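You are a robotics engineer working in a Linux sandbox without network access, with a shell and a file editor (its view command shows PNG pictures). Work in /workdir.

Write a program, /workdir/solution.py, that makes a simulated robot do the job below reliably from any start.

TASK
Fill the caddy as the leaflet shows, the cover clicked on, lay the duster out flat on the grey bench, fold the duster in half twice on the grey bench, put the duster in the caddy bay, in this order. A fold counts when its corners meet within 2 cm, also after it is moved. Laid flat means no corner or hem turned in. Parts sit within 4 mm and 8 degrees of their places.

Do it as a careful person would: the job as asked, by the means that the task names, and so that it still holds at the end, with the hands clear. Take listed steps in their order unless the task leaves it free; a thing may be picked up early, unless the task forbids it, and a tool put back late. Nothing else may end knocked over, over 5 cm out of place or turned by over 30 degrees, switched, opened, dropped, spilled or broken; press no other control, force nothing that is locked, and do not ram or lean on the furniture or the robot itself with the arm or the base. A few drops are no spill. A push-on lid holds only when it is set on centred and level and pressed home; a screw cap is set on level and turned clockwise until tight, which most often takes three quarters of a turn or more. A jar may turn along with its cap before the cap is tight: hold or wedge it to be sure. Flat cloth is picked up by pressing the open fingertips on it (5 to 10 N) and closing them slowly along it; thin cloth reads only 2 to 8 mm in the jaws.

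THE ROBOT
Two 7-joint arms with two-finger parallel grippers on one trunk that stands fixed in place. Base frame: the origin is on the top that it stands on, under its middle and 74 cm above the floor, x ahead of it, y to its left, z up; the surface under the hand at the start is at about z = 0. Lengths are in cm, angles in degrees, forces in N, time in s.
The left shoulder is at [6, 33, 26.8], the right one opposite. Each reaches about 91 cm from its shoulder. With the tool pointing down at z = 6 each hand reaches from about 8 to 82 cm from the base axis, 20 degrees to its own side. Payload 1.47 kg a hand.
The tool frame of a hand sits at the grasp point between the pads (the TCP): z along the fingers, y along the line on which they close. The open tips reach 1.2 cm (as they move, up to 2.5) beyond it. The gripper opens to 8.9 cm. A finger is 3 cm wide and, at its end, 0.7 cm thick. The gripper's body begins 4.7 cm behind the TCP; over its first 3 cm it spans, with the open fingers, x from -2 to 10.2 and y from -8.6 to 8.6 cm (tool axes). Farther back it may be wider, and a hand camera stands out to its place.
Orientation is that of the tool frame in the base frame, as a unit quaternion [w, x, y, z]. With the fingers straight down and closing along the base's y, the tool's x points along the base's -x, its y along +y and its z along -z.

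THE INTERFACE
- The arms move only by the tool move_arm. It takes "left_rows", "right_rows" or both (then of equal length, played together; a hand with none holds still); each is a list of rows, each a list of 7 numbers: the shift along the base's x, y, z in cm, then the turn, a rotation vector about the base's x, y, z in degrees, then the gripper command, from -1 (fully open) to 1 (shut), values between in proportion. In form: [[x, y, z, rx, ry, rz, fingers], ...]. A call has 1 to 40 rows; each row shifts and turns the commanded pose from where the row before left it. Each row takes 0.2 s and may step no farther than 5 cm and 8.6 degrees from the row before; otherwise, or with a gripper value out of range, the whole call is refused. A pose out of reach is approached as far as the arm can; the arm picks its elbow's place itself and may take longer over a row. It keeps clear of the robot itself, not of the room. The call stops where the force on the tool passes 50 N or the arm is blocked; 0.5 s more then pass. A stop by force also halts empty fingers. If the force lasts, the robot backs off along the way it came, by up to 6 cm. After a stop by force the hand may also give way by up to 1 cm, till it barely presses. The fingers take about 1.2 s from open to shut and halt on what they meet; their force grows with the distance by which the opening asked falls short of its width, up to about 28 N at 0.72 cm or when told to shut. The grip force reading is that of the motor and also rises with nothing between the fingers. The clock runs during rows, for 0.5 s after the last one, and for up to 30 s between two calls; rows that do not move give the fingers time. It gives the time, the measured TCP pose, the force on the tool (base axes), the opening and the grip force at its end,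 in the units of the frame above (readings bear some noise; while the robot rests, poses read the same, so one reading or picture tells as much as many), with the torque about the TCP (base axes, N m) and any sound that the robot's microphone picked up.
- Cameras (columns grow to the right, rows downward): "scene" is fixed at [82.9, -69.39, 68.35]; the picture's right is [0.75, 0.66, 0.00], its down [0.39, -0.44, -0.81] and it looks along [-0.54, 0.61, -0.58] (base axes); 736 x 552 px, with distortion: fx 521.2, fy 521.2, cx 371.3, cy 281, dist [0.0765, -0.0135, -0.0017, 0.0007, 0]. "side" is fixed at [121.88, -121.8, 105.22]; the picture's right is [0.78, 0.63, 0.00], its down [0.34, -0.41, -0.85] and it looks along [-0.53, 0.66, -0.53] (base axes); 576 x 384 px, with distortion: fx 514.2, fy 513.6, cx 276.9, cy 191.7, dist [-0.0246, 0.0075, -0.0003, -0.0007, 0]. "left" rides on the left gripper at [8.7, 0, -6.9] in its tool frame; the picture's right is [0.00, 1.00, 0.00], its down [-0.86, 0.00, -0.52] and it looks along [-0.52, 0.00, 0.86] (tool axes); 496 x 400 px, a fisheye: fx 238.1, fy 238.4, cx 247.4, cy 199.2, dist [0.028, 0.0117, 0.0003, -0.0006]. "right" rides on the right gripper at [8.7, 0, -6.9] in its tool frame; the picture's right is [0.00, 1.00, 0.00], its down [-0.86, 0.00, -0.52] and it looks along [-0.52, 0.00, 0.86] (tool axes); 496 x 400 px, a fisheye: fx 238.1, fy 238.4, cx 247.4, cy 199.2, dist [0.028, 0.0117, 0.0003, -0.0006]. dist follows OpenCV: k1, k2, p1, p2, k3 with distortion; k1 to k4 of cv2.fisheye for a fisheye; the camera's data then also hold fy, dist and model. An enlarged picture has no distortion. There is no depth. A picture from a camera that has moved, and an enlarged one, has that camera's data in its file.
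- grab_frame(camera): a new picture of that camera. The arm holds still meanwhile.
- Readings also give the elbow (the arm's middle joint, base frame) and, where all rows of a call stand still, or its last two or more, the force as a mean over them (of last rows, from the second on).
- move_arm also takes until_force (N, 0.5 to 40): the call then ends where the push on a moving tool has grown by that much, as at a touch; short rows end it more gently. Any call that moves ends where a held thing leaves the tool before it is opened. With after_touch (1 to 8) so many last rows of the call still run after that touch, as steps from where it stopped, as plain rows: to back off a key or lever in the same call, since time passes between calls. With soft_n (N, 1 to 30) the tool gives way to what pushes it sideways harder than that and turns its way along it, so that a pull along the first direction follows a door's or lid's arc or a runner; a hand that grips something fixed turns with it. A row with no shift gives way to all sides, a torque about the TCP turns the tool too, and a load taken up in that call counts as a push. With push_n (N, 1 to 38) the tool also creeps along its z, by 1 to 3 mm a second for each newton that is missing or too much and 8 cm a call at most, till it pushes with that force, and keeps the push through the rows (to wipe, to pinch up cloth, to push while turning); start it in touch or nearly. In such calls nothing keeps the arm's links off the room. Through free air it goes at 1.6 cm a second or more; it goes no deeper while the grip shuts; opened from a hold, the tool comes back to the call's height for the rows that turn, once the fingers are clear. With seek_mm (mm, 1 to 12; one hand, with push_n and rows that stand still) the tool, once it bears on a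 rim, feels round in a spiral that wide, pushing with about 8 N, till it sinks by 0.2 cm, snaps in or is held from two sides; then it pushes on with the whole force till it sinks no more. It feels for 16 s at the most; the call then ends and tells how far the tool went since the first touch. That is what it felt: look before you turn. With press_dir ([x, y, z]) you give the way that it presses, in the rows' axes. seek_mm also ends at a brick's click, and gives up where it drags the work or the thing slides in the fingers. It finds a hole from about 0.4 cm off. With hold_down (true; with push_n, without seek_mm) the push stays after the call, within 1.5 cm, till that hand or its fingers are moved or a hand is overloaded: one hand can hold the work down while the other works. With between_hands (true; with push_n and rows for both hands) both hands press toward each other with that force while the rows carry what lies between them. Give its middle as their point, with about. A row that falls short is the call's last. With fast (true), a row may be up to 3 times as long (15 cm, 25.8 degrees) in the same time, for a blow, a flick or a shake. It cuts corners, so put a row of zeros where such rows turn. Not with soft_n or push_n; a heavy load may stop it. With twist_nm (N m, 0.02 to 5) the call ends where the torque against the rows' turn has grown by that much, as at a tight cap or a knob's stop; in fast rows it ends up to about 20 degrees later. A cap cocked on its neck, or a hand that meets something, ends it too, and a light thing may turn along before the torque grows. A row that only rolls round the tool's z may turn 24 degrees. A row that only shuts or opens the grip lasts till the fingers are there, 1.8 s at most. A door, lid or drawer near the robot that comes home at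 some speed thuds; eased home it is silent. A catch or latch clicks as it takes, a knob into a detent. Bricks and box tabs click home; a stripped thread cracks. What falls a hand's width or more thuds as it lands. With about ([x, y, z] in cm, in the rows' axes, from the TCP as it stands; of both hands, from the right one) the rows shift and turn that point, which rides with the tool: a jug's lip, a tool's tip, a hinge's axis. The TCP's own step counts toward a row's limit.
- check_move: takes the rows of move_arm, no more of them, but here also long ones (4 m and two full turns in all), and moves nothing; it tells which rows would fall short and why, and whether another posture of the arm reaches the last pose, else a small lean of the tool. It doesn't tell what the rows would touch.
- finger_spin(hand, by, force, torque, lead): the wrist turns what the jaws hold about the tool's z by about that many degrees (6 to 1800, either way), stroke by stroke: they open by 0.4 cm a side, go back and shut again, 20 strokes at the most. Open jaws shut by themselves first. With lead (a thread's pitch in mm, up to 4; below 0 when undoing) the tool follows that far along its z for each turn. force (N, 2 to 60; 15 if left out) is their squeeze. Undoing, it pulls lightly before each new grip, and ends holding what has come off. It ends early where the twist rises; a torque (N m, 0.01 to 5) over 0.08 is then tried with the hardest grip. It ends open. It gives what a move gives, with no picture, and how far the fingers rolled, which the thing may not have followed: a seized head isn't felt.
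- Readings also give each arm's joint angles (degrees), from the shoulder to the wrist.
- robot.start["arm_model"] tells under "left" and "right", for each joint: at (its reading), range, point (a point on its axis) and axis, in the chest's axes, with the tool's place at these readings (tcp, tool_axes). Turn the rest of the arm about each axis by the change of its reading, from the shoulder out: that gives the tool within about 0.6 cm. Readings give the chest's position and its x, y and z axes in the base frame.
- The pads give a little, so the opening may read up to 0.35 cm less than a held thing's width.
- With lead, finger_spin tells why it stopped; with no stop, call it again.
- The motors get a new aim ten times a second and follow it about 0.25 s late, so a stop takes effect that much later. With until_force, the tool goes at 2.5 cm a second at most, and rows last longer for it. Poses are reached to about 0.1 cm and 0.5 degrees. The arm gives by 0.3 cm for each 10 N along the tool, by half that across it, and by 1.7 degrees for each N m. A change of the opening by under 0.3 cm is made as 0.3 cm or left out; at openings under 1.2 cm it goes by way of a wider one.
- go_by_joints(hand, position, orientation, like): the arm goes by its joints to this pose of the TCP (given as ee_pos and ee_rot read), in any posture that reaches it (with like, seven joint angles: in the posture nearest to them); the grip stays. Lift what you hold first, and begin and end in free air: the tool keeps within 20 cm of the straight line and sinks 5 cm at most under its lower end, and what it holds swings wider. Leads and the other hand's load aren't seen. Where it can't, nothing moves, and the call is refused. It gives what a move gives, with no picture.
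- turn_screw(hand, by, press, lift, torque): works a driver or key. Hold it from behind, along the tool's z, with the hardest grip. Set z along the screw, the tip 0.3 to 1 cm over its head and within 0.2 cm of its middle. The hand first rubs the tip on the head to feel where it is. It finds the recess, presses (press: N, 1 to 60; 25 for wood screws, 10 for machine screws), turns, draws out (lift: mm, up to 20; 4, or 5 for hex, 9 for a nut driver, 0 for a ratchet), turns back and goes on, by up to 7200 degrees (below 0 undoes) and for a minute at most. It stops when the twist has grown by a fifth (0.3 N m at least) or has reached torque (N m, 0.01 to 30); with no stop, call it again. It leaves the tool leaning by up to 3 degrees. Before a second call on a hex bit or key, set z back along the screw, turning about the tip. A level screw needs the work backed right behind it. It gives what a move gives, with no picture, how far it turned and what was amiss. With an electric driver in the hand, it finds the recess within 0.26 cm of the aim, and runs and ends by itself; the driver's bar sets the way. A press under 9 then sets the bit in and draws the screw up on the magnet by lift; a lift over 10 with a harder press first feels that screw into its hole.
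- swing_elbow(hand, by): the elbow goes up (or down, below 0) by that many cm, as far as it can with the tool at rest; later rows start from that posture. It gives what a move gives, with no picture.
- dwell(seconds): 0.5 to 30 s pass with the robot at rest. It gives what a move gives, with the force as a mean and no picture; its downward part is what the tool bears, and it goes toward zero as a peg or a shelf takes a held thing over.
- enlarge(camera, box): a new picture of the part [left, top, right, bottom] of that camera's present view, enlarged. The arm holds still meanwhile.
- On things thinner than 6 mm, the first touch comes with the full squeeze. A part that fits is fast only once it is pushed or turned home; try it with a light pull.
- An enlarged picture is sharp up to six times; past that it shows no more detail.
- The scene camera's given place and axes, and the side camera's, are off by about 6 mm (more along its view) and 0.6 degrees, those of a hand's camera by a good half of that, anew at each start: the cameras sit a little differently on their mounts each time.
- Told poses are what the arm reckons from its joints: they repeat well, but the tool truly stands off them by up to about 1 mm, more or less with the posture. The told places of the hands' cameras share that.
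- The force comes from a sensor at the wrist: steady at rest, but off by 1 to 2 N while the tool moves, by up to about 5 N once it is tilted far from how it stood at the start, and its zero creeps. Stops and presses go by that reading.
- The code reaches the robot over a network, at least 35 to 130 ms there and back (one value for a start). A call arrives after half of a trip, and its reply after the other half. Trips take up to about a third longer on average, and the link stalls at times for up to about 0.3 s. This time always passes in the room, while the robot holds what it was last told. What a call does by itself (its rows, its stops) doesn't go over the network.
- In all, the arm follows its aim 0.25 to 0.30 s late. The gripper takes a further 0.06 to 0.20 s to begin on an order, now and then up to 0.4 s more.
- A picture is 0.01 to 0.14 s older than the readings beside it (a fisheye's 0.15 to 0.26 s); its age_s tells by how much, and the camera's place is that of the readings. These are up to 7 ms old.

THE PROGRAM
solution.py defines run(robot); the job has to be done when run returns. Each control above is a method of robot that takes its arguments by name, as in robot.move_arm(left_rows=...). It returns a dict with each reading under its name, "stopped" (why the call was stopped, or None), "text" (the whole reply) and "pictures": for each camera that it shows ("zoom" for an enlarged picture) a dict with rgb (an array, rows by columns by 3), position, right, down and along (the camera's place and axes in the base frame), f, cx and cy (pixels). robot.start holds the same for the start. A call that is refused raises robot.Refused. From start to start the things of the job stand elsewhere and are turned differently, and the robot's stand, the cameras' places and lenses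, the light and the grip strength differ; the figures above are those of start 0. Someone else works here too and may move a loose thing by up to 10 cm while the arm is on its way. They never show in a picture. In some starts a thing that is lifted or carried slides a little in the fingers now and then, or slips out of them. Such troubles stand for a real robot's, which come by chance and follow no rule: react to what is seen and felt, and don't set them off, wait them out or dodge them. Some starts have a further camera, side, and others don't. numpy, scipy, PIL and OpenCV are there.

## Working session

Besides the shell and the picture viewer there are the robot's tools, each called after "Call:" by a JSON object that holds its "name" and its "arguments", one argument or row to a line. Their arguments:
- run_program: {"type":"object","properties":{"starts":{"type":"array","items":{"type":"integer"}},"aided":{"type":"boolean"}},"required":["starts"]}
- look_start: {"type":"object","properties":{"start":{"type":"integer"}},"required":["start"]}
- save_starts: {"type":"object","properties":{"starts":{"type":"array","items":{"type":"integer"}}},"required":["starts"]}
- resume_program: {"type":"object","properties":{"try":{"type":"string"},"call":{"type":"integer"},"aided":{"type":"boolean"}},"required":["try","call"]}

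Start 0 reads:
t: 0.0
left_ee_pos: [44.15, 13.74, 25.3]
left_ee_rot: [0.0, 0.0, 1.0, 0.0]
left_force: [0.0, 0.0, 0.0]
left_torque: [0.0, 0.0, 0.0]
left_grip_width: 8.88
left_gripper_force: 0.3
left_joint angles: [40.0, -9.1, -12.5, 122.4, -2.1, 66.5, -151.5]
left_elbow: [7.1, 33.58, 56.5]
right_ee_pos: [34.54, -18.58, 34.55]
right_ee_rot: [0.001, 0.001, 1.0, 0.0]
right_force: [0.0, 0.0, 0.0]
right_torque: [0.0, 0.0, 0.0]
right_grip_width: 8.88
right_gripper_force: 0.0
right_joint angles: [61.2, -34.8, -24.3, 125.7, -13.7, 86.7, -138.3]
right_elbow: [1.7, -45.3, 53.6]
chest position: [0.0, -0.01, 26.79]
chest axes: [[1.0, -0.0002, 0.0], [0.0002, 1.0, 0.0], [0.0, 0.0, 1.0]]
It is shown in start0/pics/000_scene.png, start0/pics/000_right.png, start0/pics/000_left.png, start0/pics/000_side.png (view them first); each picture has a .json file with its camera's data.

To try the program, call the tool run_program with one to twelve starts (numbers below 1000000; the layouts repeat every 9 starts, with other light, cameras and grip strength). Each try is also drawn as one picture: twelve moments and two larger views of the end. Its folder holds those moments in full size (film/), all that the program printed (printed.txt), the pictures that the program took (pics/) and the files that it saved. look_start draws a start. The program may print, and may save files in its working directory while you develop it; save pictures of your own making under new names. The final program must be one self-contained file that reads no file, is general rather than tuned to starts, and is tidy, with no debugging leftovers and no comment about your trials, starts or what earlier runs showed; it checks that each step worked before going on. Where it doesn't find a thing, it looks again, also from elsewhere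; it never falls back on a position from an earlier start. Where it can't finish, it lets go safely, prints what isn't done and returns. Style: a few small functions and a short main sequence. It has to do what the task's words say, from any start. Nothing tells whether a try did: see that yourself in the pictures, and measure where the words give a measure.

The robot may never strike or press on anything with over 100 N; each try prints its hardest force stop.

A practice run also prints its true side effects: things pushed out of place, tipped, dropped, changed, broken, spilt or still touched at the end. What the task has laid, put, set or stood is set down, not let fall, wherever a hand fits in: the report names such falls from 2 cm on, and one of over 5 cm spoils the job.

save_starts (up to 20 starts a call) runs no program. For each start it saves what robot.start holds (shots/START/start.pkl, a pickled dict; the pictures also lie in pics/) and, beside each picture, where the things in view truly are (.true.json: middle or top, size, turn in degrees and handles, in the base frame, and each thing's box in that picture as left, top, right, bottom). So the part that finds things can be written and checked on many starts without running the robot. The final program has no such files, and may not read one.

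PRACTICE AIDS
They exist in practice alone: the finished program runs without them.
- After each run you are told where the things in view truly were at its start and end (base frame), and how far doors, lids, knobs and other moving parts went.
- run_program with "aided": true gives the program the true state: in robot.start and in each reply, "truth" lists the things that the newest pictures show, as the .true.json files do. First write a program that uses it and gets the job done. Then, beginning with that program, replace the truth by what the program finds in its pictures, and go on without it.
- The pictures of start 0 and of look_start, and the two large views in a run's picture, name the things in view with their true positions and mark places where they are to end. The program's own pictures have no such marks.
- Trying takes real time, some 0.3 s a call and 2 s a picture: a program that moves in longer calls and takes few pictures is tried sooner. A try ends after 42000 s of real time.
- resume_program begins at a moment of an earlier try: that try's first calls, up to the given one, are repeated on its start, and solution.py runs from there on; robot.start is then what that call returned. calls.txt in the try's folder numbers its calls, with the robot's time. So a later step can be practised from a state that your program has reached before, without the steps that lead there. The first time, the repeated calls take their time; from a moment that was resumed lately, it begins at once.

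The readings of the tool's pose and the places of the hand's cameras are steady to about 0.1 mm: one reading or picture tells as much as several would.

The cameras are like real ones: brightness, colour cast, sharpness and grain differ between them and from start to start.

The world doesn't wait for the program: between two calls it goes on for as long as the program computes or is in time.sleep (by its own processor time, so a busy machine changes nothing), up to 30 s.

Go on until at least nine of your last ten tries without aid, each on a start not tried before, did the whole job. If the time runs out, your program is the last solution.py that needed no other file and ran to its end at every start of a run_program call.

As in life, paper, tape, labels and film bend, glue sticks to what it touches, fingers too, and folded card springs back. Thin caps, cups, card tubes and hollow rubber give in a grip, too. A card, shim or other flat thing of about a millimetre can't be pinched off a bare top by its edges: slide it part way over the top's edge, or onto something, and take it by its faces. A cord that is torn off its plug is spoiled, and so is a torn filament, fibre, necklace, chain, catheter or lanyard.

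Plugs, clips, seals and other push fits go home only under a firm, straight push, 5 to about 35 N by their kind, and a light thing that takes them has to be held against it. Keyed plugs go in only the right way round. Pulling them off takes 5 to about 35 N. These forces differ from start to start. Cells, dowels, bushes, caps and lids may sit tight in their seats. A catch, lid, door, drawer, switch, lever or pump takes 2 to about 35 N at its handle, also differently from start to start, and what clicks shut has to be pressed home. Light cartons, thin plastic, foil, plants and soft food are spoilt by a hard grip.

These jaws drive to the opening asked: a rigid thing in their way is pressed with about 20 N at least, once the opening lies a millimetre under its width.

```bash
cd /workdir; ls -laR . | head -50; cat start0/pics/*.json; nproc; free -g; python3 -c "import numpy, scipy, cv2, PIL; print(numpy.__version__, scipy.__version__, cv2.__version__, PIL.__version__)"; pip list 2>/dev/null
```

```text
.:
total 16
drwxr-xr-x  4 agent agent 4096 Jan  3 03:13 .
drwxr-xr-x 22 root  root  4096 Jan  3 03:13 ..
drwxr-xr-x  2 agent agent 4096 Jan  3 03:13 pics
drwxr-xr-x  3 agent agent 4096 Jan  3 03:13 start0

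./pics:
total 8
drwxr-xr-x 2 agent agent 4096 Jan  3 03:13 .
drwxr-xr-x 4 agent agent 4096 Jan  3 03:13 ..

./start0:
total 12
drwxr-xr-x 3 agent agent 4096 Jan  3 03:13 .
drwxr-xr-x 4 agent agent 4096 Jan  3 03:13 ..
drwxr-xr-x 2 agent agent 4096 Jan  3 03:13 pics

./start0/pics:
total 1288
drwxr-xr-x 2 agent agent   4096 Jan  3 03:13 .
drwxr-xr-x 3 agent agent   4096 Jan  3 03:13 ..
-rw-r--r-- 1 agent agent    267 Jan  1  1970 000_left.json
-rw-r--r-- 1 agent agent 231144 Jan  1  1970 000_left.png
-rw-r--r-- 1 agent agent    269 Jan  1  1970 000_right.json
-rw-r--r-- 1 agent agent 247239 Jan  1  1970 000_right.png
-rw-r--r-- 1 agent agent    273 Jan  1  1970 000_scene.json
-rw-r--r-- 1 agent agent 475331 Jan  1  1970 000_scene.png
-rw-r--r-- 1 agent agent    276 Jan  1  1970 000_side.json
-rw-r--r-- 1 agent agent 328837 Jan  1  1970 000_side.png
{"position": [35.65, 13.84, 32.26], "right": [0.0008, 1.0, 0.0012], "down": [0.8562, -0.0014, 0.5168], "along": [0.5168, 0.0007, -0.8562], "f": 238.1, "cx": 247.4, "cy": 199.2, "fy": 238.4, "dist": [0.028, 0.0117, 0.0003, -0.0006], "model": "fisheye", "age_s": 0.231}{"position": [25.81, -18.64, 41.39], "right": [0.0028, 1.0, 0.0016], "down": [0.8551, -0.0032, 0.5184], "along": [0.5184, -0.0001, -0.8551], "f": 238.1, "cx": 247.4, "cy": 199.2, "fy": 238.4, "dist": [0.028, 0.0117, 0.0003, -0.0006], "model": "fisheye", "age_s": 0.176}{"position": [82.9, -69.39, 68.35], "right": [0.7488, 0.6628, 0.0], "down": [0.3851, -0.4351, -0.8138], "along": [-0.5394, 0.6094, -0.5811], "f": 521.2, "cx": 371.3, "cy": 281.0, "fy": 521.2, "dist": [0.0765, -0.0135, -0.0017, 0.0007, 0], "model": "radial", "age_s": 0.101}{"position": [121.88, -121.8, 105.22], "right": [0.777, 0.6295, 0.0], "down": [0.3353, -0.4138, -0.8464], "along": [-0.5328, 0.6576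, -0.5326], "f": 514.2, "cx": 276.9, "cy": 191.7, "fy": 513.6, "dist": [-0.0246, 0.0075, -0.0003, -0.0007, 0], "model": "radial", "age_s": 0.114}2
               total        used        free      shared  buff/cache   available
Mem:               3           0           3           0           0           3
Swap:              0           0           0
2.3.5 1.16.1 4.12.0 12.3.0
```

View /workdir/start0/pics/000_scene.png

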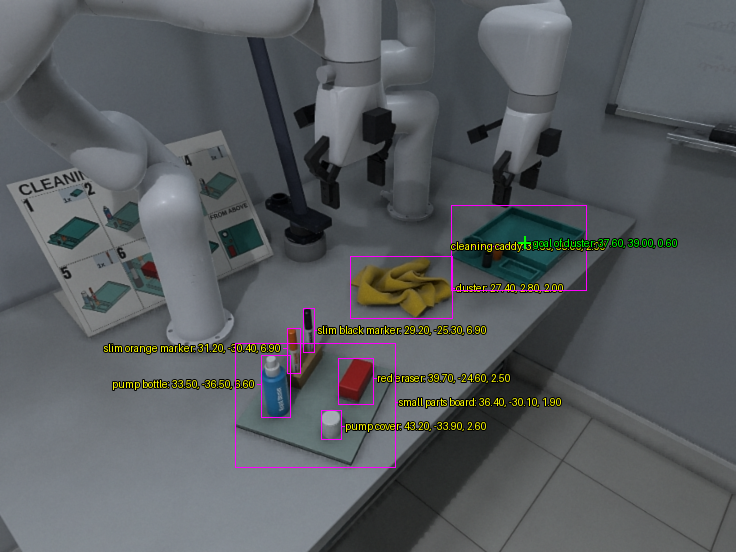

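View /workdir/start0/pics/000_right.png

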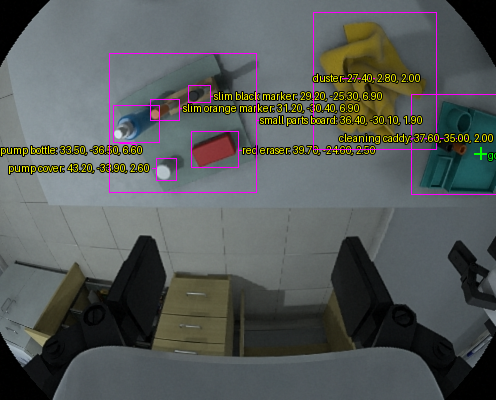

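View /workdir/start0/pics/000_left.png

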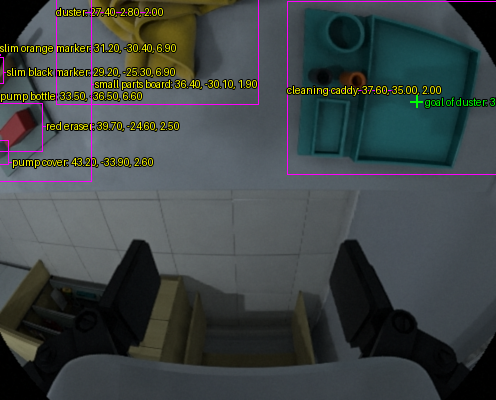

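View /workdir/start0/pics/000_side.png

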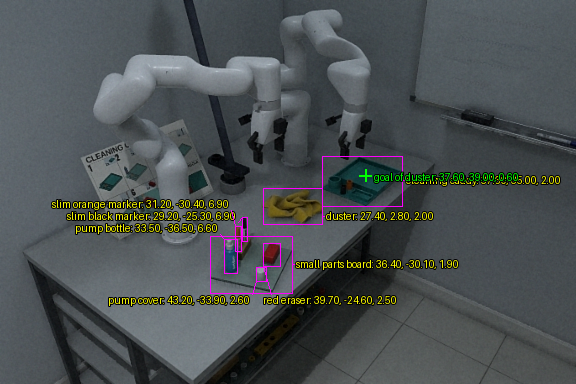

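Call:
{"name": "save_starts", "arguments": {
  "starts": [0,1,2,3,4,5,6,7,8,9,10,11,12,13,14,15,16,17]
}}

```text
shots/0: start.pkl, pics/000_scene.true.json, pics/000_right.true.json, pics/000_left.true.json, pics/000_side.true.json
shots/1: start.pkl, pics/000_scene.true.json, pics/000_right.true.json, pics/000_left.true.json, pics/000_side.true.json
shots/2: start.pkl, pics/000_scene.true.json, pics/000_right.true.json, pics/000_left.true.json, pics/000_side.true.json
shots/3: start.pkl, pics/000_scene.true.json, pics/000_right.true.json, pics/000_left.true.json, pics/000_side.true.json
shots/4: start.pkl, pics/000_scene.true.json, pics/000_right.true.json, pics/000_left.true.json, pics/000_side.true.json
shots/5: start.pkl, pics/000_scene.true.json, pics/000_right.true.json, pics/000_left.true.json, pics/000_side.true.json
shots/6: start.pkl, pics/000_scene.true.json, pics/000_right.true.json, pics/000_left.true.json, pics/000_side.true.json
shots/7: start.pkl, pics/000_scene.true.json, pics/000_right.true.json, pics/000_left.true.json, pics/000_side.true.json
shots/8: start.pkl, pics/000_scene.true.json, pics/000_right.true.json, pics/000_left.true.json, pics/000_side.true.json
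shots/9: start.pkl, pics/000_scene.true.json, pics/000_right.true.json, pics/000_left.true.json, pics/000_side.true.json
shots/10: start.pkl, pics/000_scene.true.json, pics/000_right.true.json, pics/000_left.true.json, pics/000_side.true.json
shots/11: start.pkl, pics/000_scene.true.json, pics/000_right.true.json, pics/000_left.true.json, pics/000_side.true.json
shots/12: start.pkl, pics/000_scene.true.json, pics/000_right.true.json, pics/000_left.true.json, pics/000_side.true.json
shots/13: start.pkl, pics/000_scene.true.json, pics/000_right.true.json, pics/000_left.true.json, pics/000_side.true.json
shots/14: start.pkl, pics/000_scene.true.json, pics/000_right.true.json, pics/000_left.true.json, pics/000_side.true.json
shots/15: start.pkl, pics/000_scene.true.json, pics/000_right.true.json, pics/000_left.true.json, pics/000_side.true.json
shots/16: start.pkl, pics/000_scene.true.json, pics/000_right.true.json, pics/000_left.true.json, pics/000_side.true.json
shots/17: start.pkl, pics/000_scene.true.json, pics/000_right.true.json, pics/000_left.true.json, pics/000_side.true.json
```

```bash
cd /workdir; ls -R shots/0; cat shots/0/pics/000_scene.true.json; echo; python3 -c "
import pickle
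d=pickle.load(open('shots/0/start.pkl','rb'))
for k,v in d.items():
    if k=='pictures':
        for c,p in v.items(): print(c,{a:(b.shape if a=='rgb' else b) for a,b in p.items()})
    else: print(k,repr(v))
"
python3 -c "
import pickle,cv2,numpy as np
ims=[pickle.load(open(f'shots/{i}/start.pkl','rb'))['pictures']['scene']['rgb'] for i in range(18)]
print([i.shape for i in ims])
for k in range(2):
    r=[np.hstack([cv2.resize(ims[k*9+j*3+i],(736,552)) for i in range(3)]) for j in range(3)]
    cv2.imwrite(f'/tmp/m{k}.png',np.vstack(r)[:,:,::-1])
"
```

```text
shots/0:
pics
start.pkl

shots/0/pics:
000_left.json
000_left.png
000_left.true.json
000_right.json
000_right.png
000_right.true.json
000_scene.json
000_scene.png
000_scene.true.json
000_side.json
000_side.png
000_side.true.json
{"time_s": 0.0, "things": [{"name": "pump bottle", "centre": [33.5, -36.5, 6.6], "size": [3.8, 3.8, 11.4], "yaw": 111.0, "tilt": 0, "foot_top_z": [0.9, 12.3], "box": [261, 355, 290, 417]}, {"name": "slim black marker", "centre": [29.2, -25.3, 6.9], "size": [1.4, 1.4, 11.2], "yaw": 111.0, "tilt": 0, "foot_top_z": [1.3, 12.5], "box": [303, 308, 314, 352]}, {"name": "slim orange marker", "centre": [31.2, -30.4, 6.9], "size": [1.4, 1.4, 11.2], "yaw": 111.0, "tilt": 0, "foot_top_z": [1.3, 12.5], "box": [287, 328, 300, 373]}, {"name": "red eraser", "centre": [39.7, -24.6, 2.5], "size": [7.0, 3.6, 3.2], "yaw": 111.0, "tilt": 0, "foot_top_z": [0.9, 4.1], "box": [338, 358, 373, 404]}, {"name": "pump cover", "centre": [43.2, -33.9, 2.6], "size": [2.9, 2.9, 3.4], "yaw": 111.0, "tilt": 0, "foot_top_z": [0.9, 4.3], "box": [321, 410, 341, 439]}, {"name": "duster", "centre": [27.4, 2.8, 2.0], "corners": [[37.2, 7.1, 1.2], [26.1, 14.9, 0.6], [16.4, 1.2, 0.3], [23.9, -6.8, 0.7]], "top_z": 6.4, "own_corners":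 [[36.1, 7.5, 0.3], [35.7, -2.5, 0.4], [17.6, -3.1, 0.3], [26.1, 14.9, 0.6]], "lies_open": 0.29, "box": [350, 256, 452, 318]}, {"name": "grey bench", "top": [12.6, -2.0, 0.0], "size": [138.0, 80.0], "yaw": -90.0}, {"name": "caddy bay", "top": [37.6, 39.0, 0.6], "size": [18.8, 18.8], "yaw": 90.0}, {"name": "cleaning caddy", "centre": [37.6, 35.0, 2.0], "size": [28.0, 20.0, 4.0], "yaw": 90.0, "tilt": 0, "foot_top_z": [0.0, 4.0], "box": [451, 205, 586, 290]}, {"name": "small parts board", "centre": [36.4, -30.1, 1.9], "size": [20.0, 20.0, 3.7], "yaw": 111.0, "tilt": 0, "foot_top_z": [0.0, 3.7], "box": [235, 343, 395, 467]}]}
stopped None
text 't: 0.0\nleft_ee_pos: [44.15, 13.74, 25.3]\nleft_ee_rot: [0.0, 0.0, 1.0, 0.0]\nleft_force: [0.0, 0.0, 0.0]\nleft_torque: [0.0, 0.0, 0.0]\nleft_grip_width: 8.88\nleft_gripper_force: 0.3\nleft_joint angles: [40.0, -9.1, -12.5, 122.4, -2.1, 66.5, -151.5]\nleft_elbow: [7.1, 33.58, 56.5]\nright_ee_pos: [34.54, -18.58, 34.55]\nright_ee_rot: [0.001, 0.001, 1.0, 0.0]\nright_force: [0.0, 0.0, 0.0]\nright_torque: [0.0, 0.0, 0.0]\nright_grip_width: 8.88\nright_gripper_force: 0.0\nright_joint angles: [61.2, -34.8, -24.3, 125.7, -13.7, 86.7, -138.3]\nright_elbow: [1.7, -45.3, 53.6]\nchest position: [0.0, -0.01, 26.79]\nchest axes: [[1.0, -0.0002, 0.0], [0.0002, 1.0, 0.0], [0.0, 0.0, 1.0]]'
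t 0.0
left_ee_pos [44.15, 13.74, 25.3]
left_ee_rot [0.0, 0.0, 1.0, 0.0]
left_force [0.0, 0.0, 0.0]
left_torque [0.0, 0.0, 0.0]
left_grip_width 8.88
left_gripper_force 0.3
left_joint angles [40.0, -9.1, -12.5, 122.4, -2.1, 66.5, -151.5]
left_elbow [7.1, 33.58, 56.5]
right_ee_pos [34.54, -18.58, 34.55]
right_ee_rot [0.001, 0.001, 1.0, 0.0]
right_force [0.0, 0.0, 0.0]
right_torque [0.0, 0.0, 0.0]
right_grip_width 8.88
right_gripper_force 0.0
right_joint angles [61.2, -34.8, -24.3, 125.7, -13.7, 86.7, -138.3]
right_elbow [1.7, -45.3, 53.6]
chest position [0.0, -0.01, 26.79]
chest axes [[1.0, -0.0002, 0.0], [0.0002, 1.0, 0.0], [0.0, 0.0, 1.0]]
scene {'position': array([ 82.9 , -69.39,  68.35]), 'right': array([0.7488, 0.6628, 0.    ]), 'down': array([ 0.3851, -0.4351, -0.8138]), 'along': array([-0.5394,  0.6094, -0.5811]), 'f': 521.2, 'cx': 371.3, 'cy': 281.0, 'fy': 521.2, 'dist': array([ 0.0765, -0.0135, -0.0017,  0.0007,  0.    ]), 'model': 'radial', 'age_s': 0.101, 'rgb': (552, 736, 3)}
right {'position': array([ 25.81, -18.64,  41.39]), 'right': array([0.0028, 1.    , 0.0016]), 'down': array([ 0.8551, -0.0032,  0.5184]), 'along': array([ 5.184e-01, -1.000e-04, -8.551e-01]), 'f': 238.1, 'cx': 247.4, 'cy': 199.2, 'fy': 238.4, 'dist': array([ 0.028 ,  0.0117,  0.0003, -0.0006]), 'model': 'fisheye', 'age_s': 0.176, 'rgb': (400, 496, 3)}
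left {'position': array([35.65, 13.84, 32.26]), 'right': array([8.0e-04, 1.0e+00, 1.2e-03]), 'down': array([ 0.8562, -0.0014,  0.5168]), 'along': array([ 5.168e-01,  7.000e-04, -8.562e-01]), 'f': 238.1, 'cx': 247.4, 'cy': 199.2, 'fy': 238.4, 'dist': array([ 0.028 ,  0.0117,  0.0003, -0.0006]), 'model': 'fisheye', 'age_s': 0.231, 'rgb': (400, 496, 3)}
side {'position': array([ 121.88, -121.8 ,  105.22]), 'right': array([0.777 , 0.6295, 0.    ]), 'down': array([ 0.3353, -0.4138, -0.8464]), 'along': array([-0.5328,  0.6576, -0.5326]), 'f': 514.2, 'cx': 276.9, 'cy': 191.7, 'fy': 513.6, 'dist': array([-0.0246,  0.0075, -0.0003, -0.0007,  0.    ]), 'model': 'radial', 'age_s': 0.114, 'rgb': (384, 576, 3)}
arm_model {'left': {'at': [40.0, -9.13, -12.49, 122.44, -2.14, 66.49, -151.52], 'range': [[-175.0, 175.0], [-116.0, 118.0], [-175.0, 175.0], [-3.0, 181.0], [-175.0, 175.0], [-95.0, 178.0], [-175.0, 175.0]], 'point': [[6.0, 33.0, 0.0], [6.0, 33.0, 0.0], [2.44, 35.99, 28.93], [7.04, 33.6, 29.75], [37.49, 17.39, 23.19], [37.49, 17.39, 23.19], [44.17, 13.76, 13.48]], 'axis': [[0.0, 0.0, -1.0], [0.6427, 0.7661, 0.0], [0.1216, -0.102, -0.9873], [0.464, 0.8852, -0.0343], [-0.8057, 0.4378, 0.3989], [0.4774, 0.8787, -0.0001], [0.0001, 0.0001, 1.0]], 'slides': [False, False, False, False, False, False, False], 'tcp': [44.17, 13.76, -1.5], 'tool_axes': [[-1.0, 0.0006, 0.0001], [0.0006, 1.0, -0.0001], [-0.0001, -0.0001, -1.0]]}, 'right': {'at': [61.15, -34.83, -24.27, 125.65, -13.65, 86.73, -138.25], 'range': [[-175.0, 175.0], [-116.0, 118.0], [-175.0, 175.0], [-3.0, 181.0], [-175.0, 175.0], [-95.0, 178.0], [-175.0, 175.0]], 'point': [[6.0, -33.0, 0.0], [6.0, -33.0, 0.0], [-2.07, -47.66, 24.05], [1.71, -45.26, 26.79], [28.8, -23.63, 32.41], [28.8, -23.63, 32.41], [34.5, -18.58, 22.72]], 'axis':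 [[0.0, 0.0, 1.0], [-0.8759, 0.4825, 0.0], [-0.2756, -0.5003, 0.8209], [-0.6357, 0.7354, 0.2347], [0.7465, 0.663, -0.0554], [-0.6641, 0.7477, -0.001], [0.0019, 0.0004, -1.0]], 'slides': [False, False, False, False, False, False, False], 'tcp': [34.53, -18.58, 7.74], 'tool_axes': [[-1.0, 0.0024, -0.0019], [0.0024, 1.0, 0.0004], [0.0019, 0.0004, -1.0]]}}
[(552, 736, 3), (552, 736, 3), (552, 736, 3), (552, 736, 3), (552, 736, 3), (552, 736, 3), (552, 736, 3), (552, 736, 3), (552, 736, 3), (552, 736, 3), (552, 736, 3), (552, 736, 3), (552, 736, 3), (552, 736, 3), (552, 736, 3), (552, 736, 3), (552, 736, 3), (552, 736, 3)]
```

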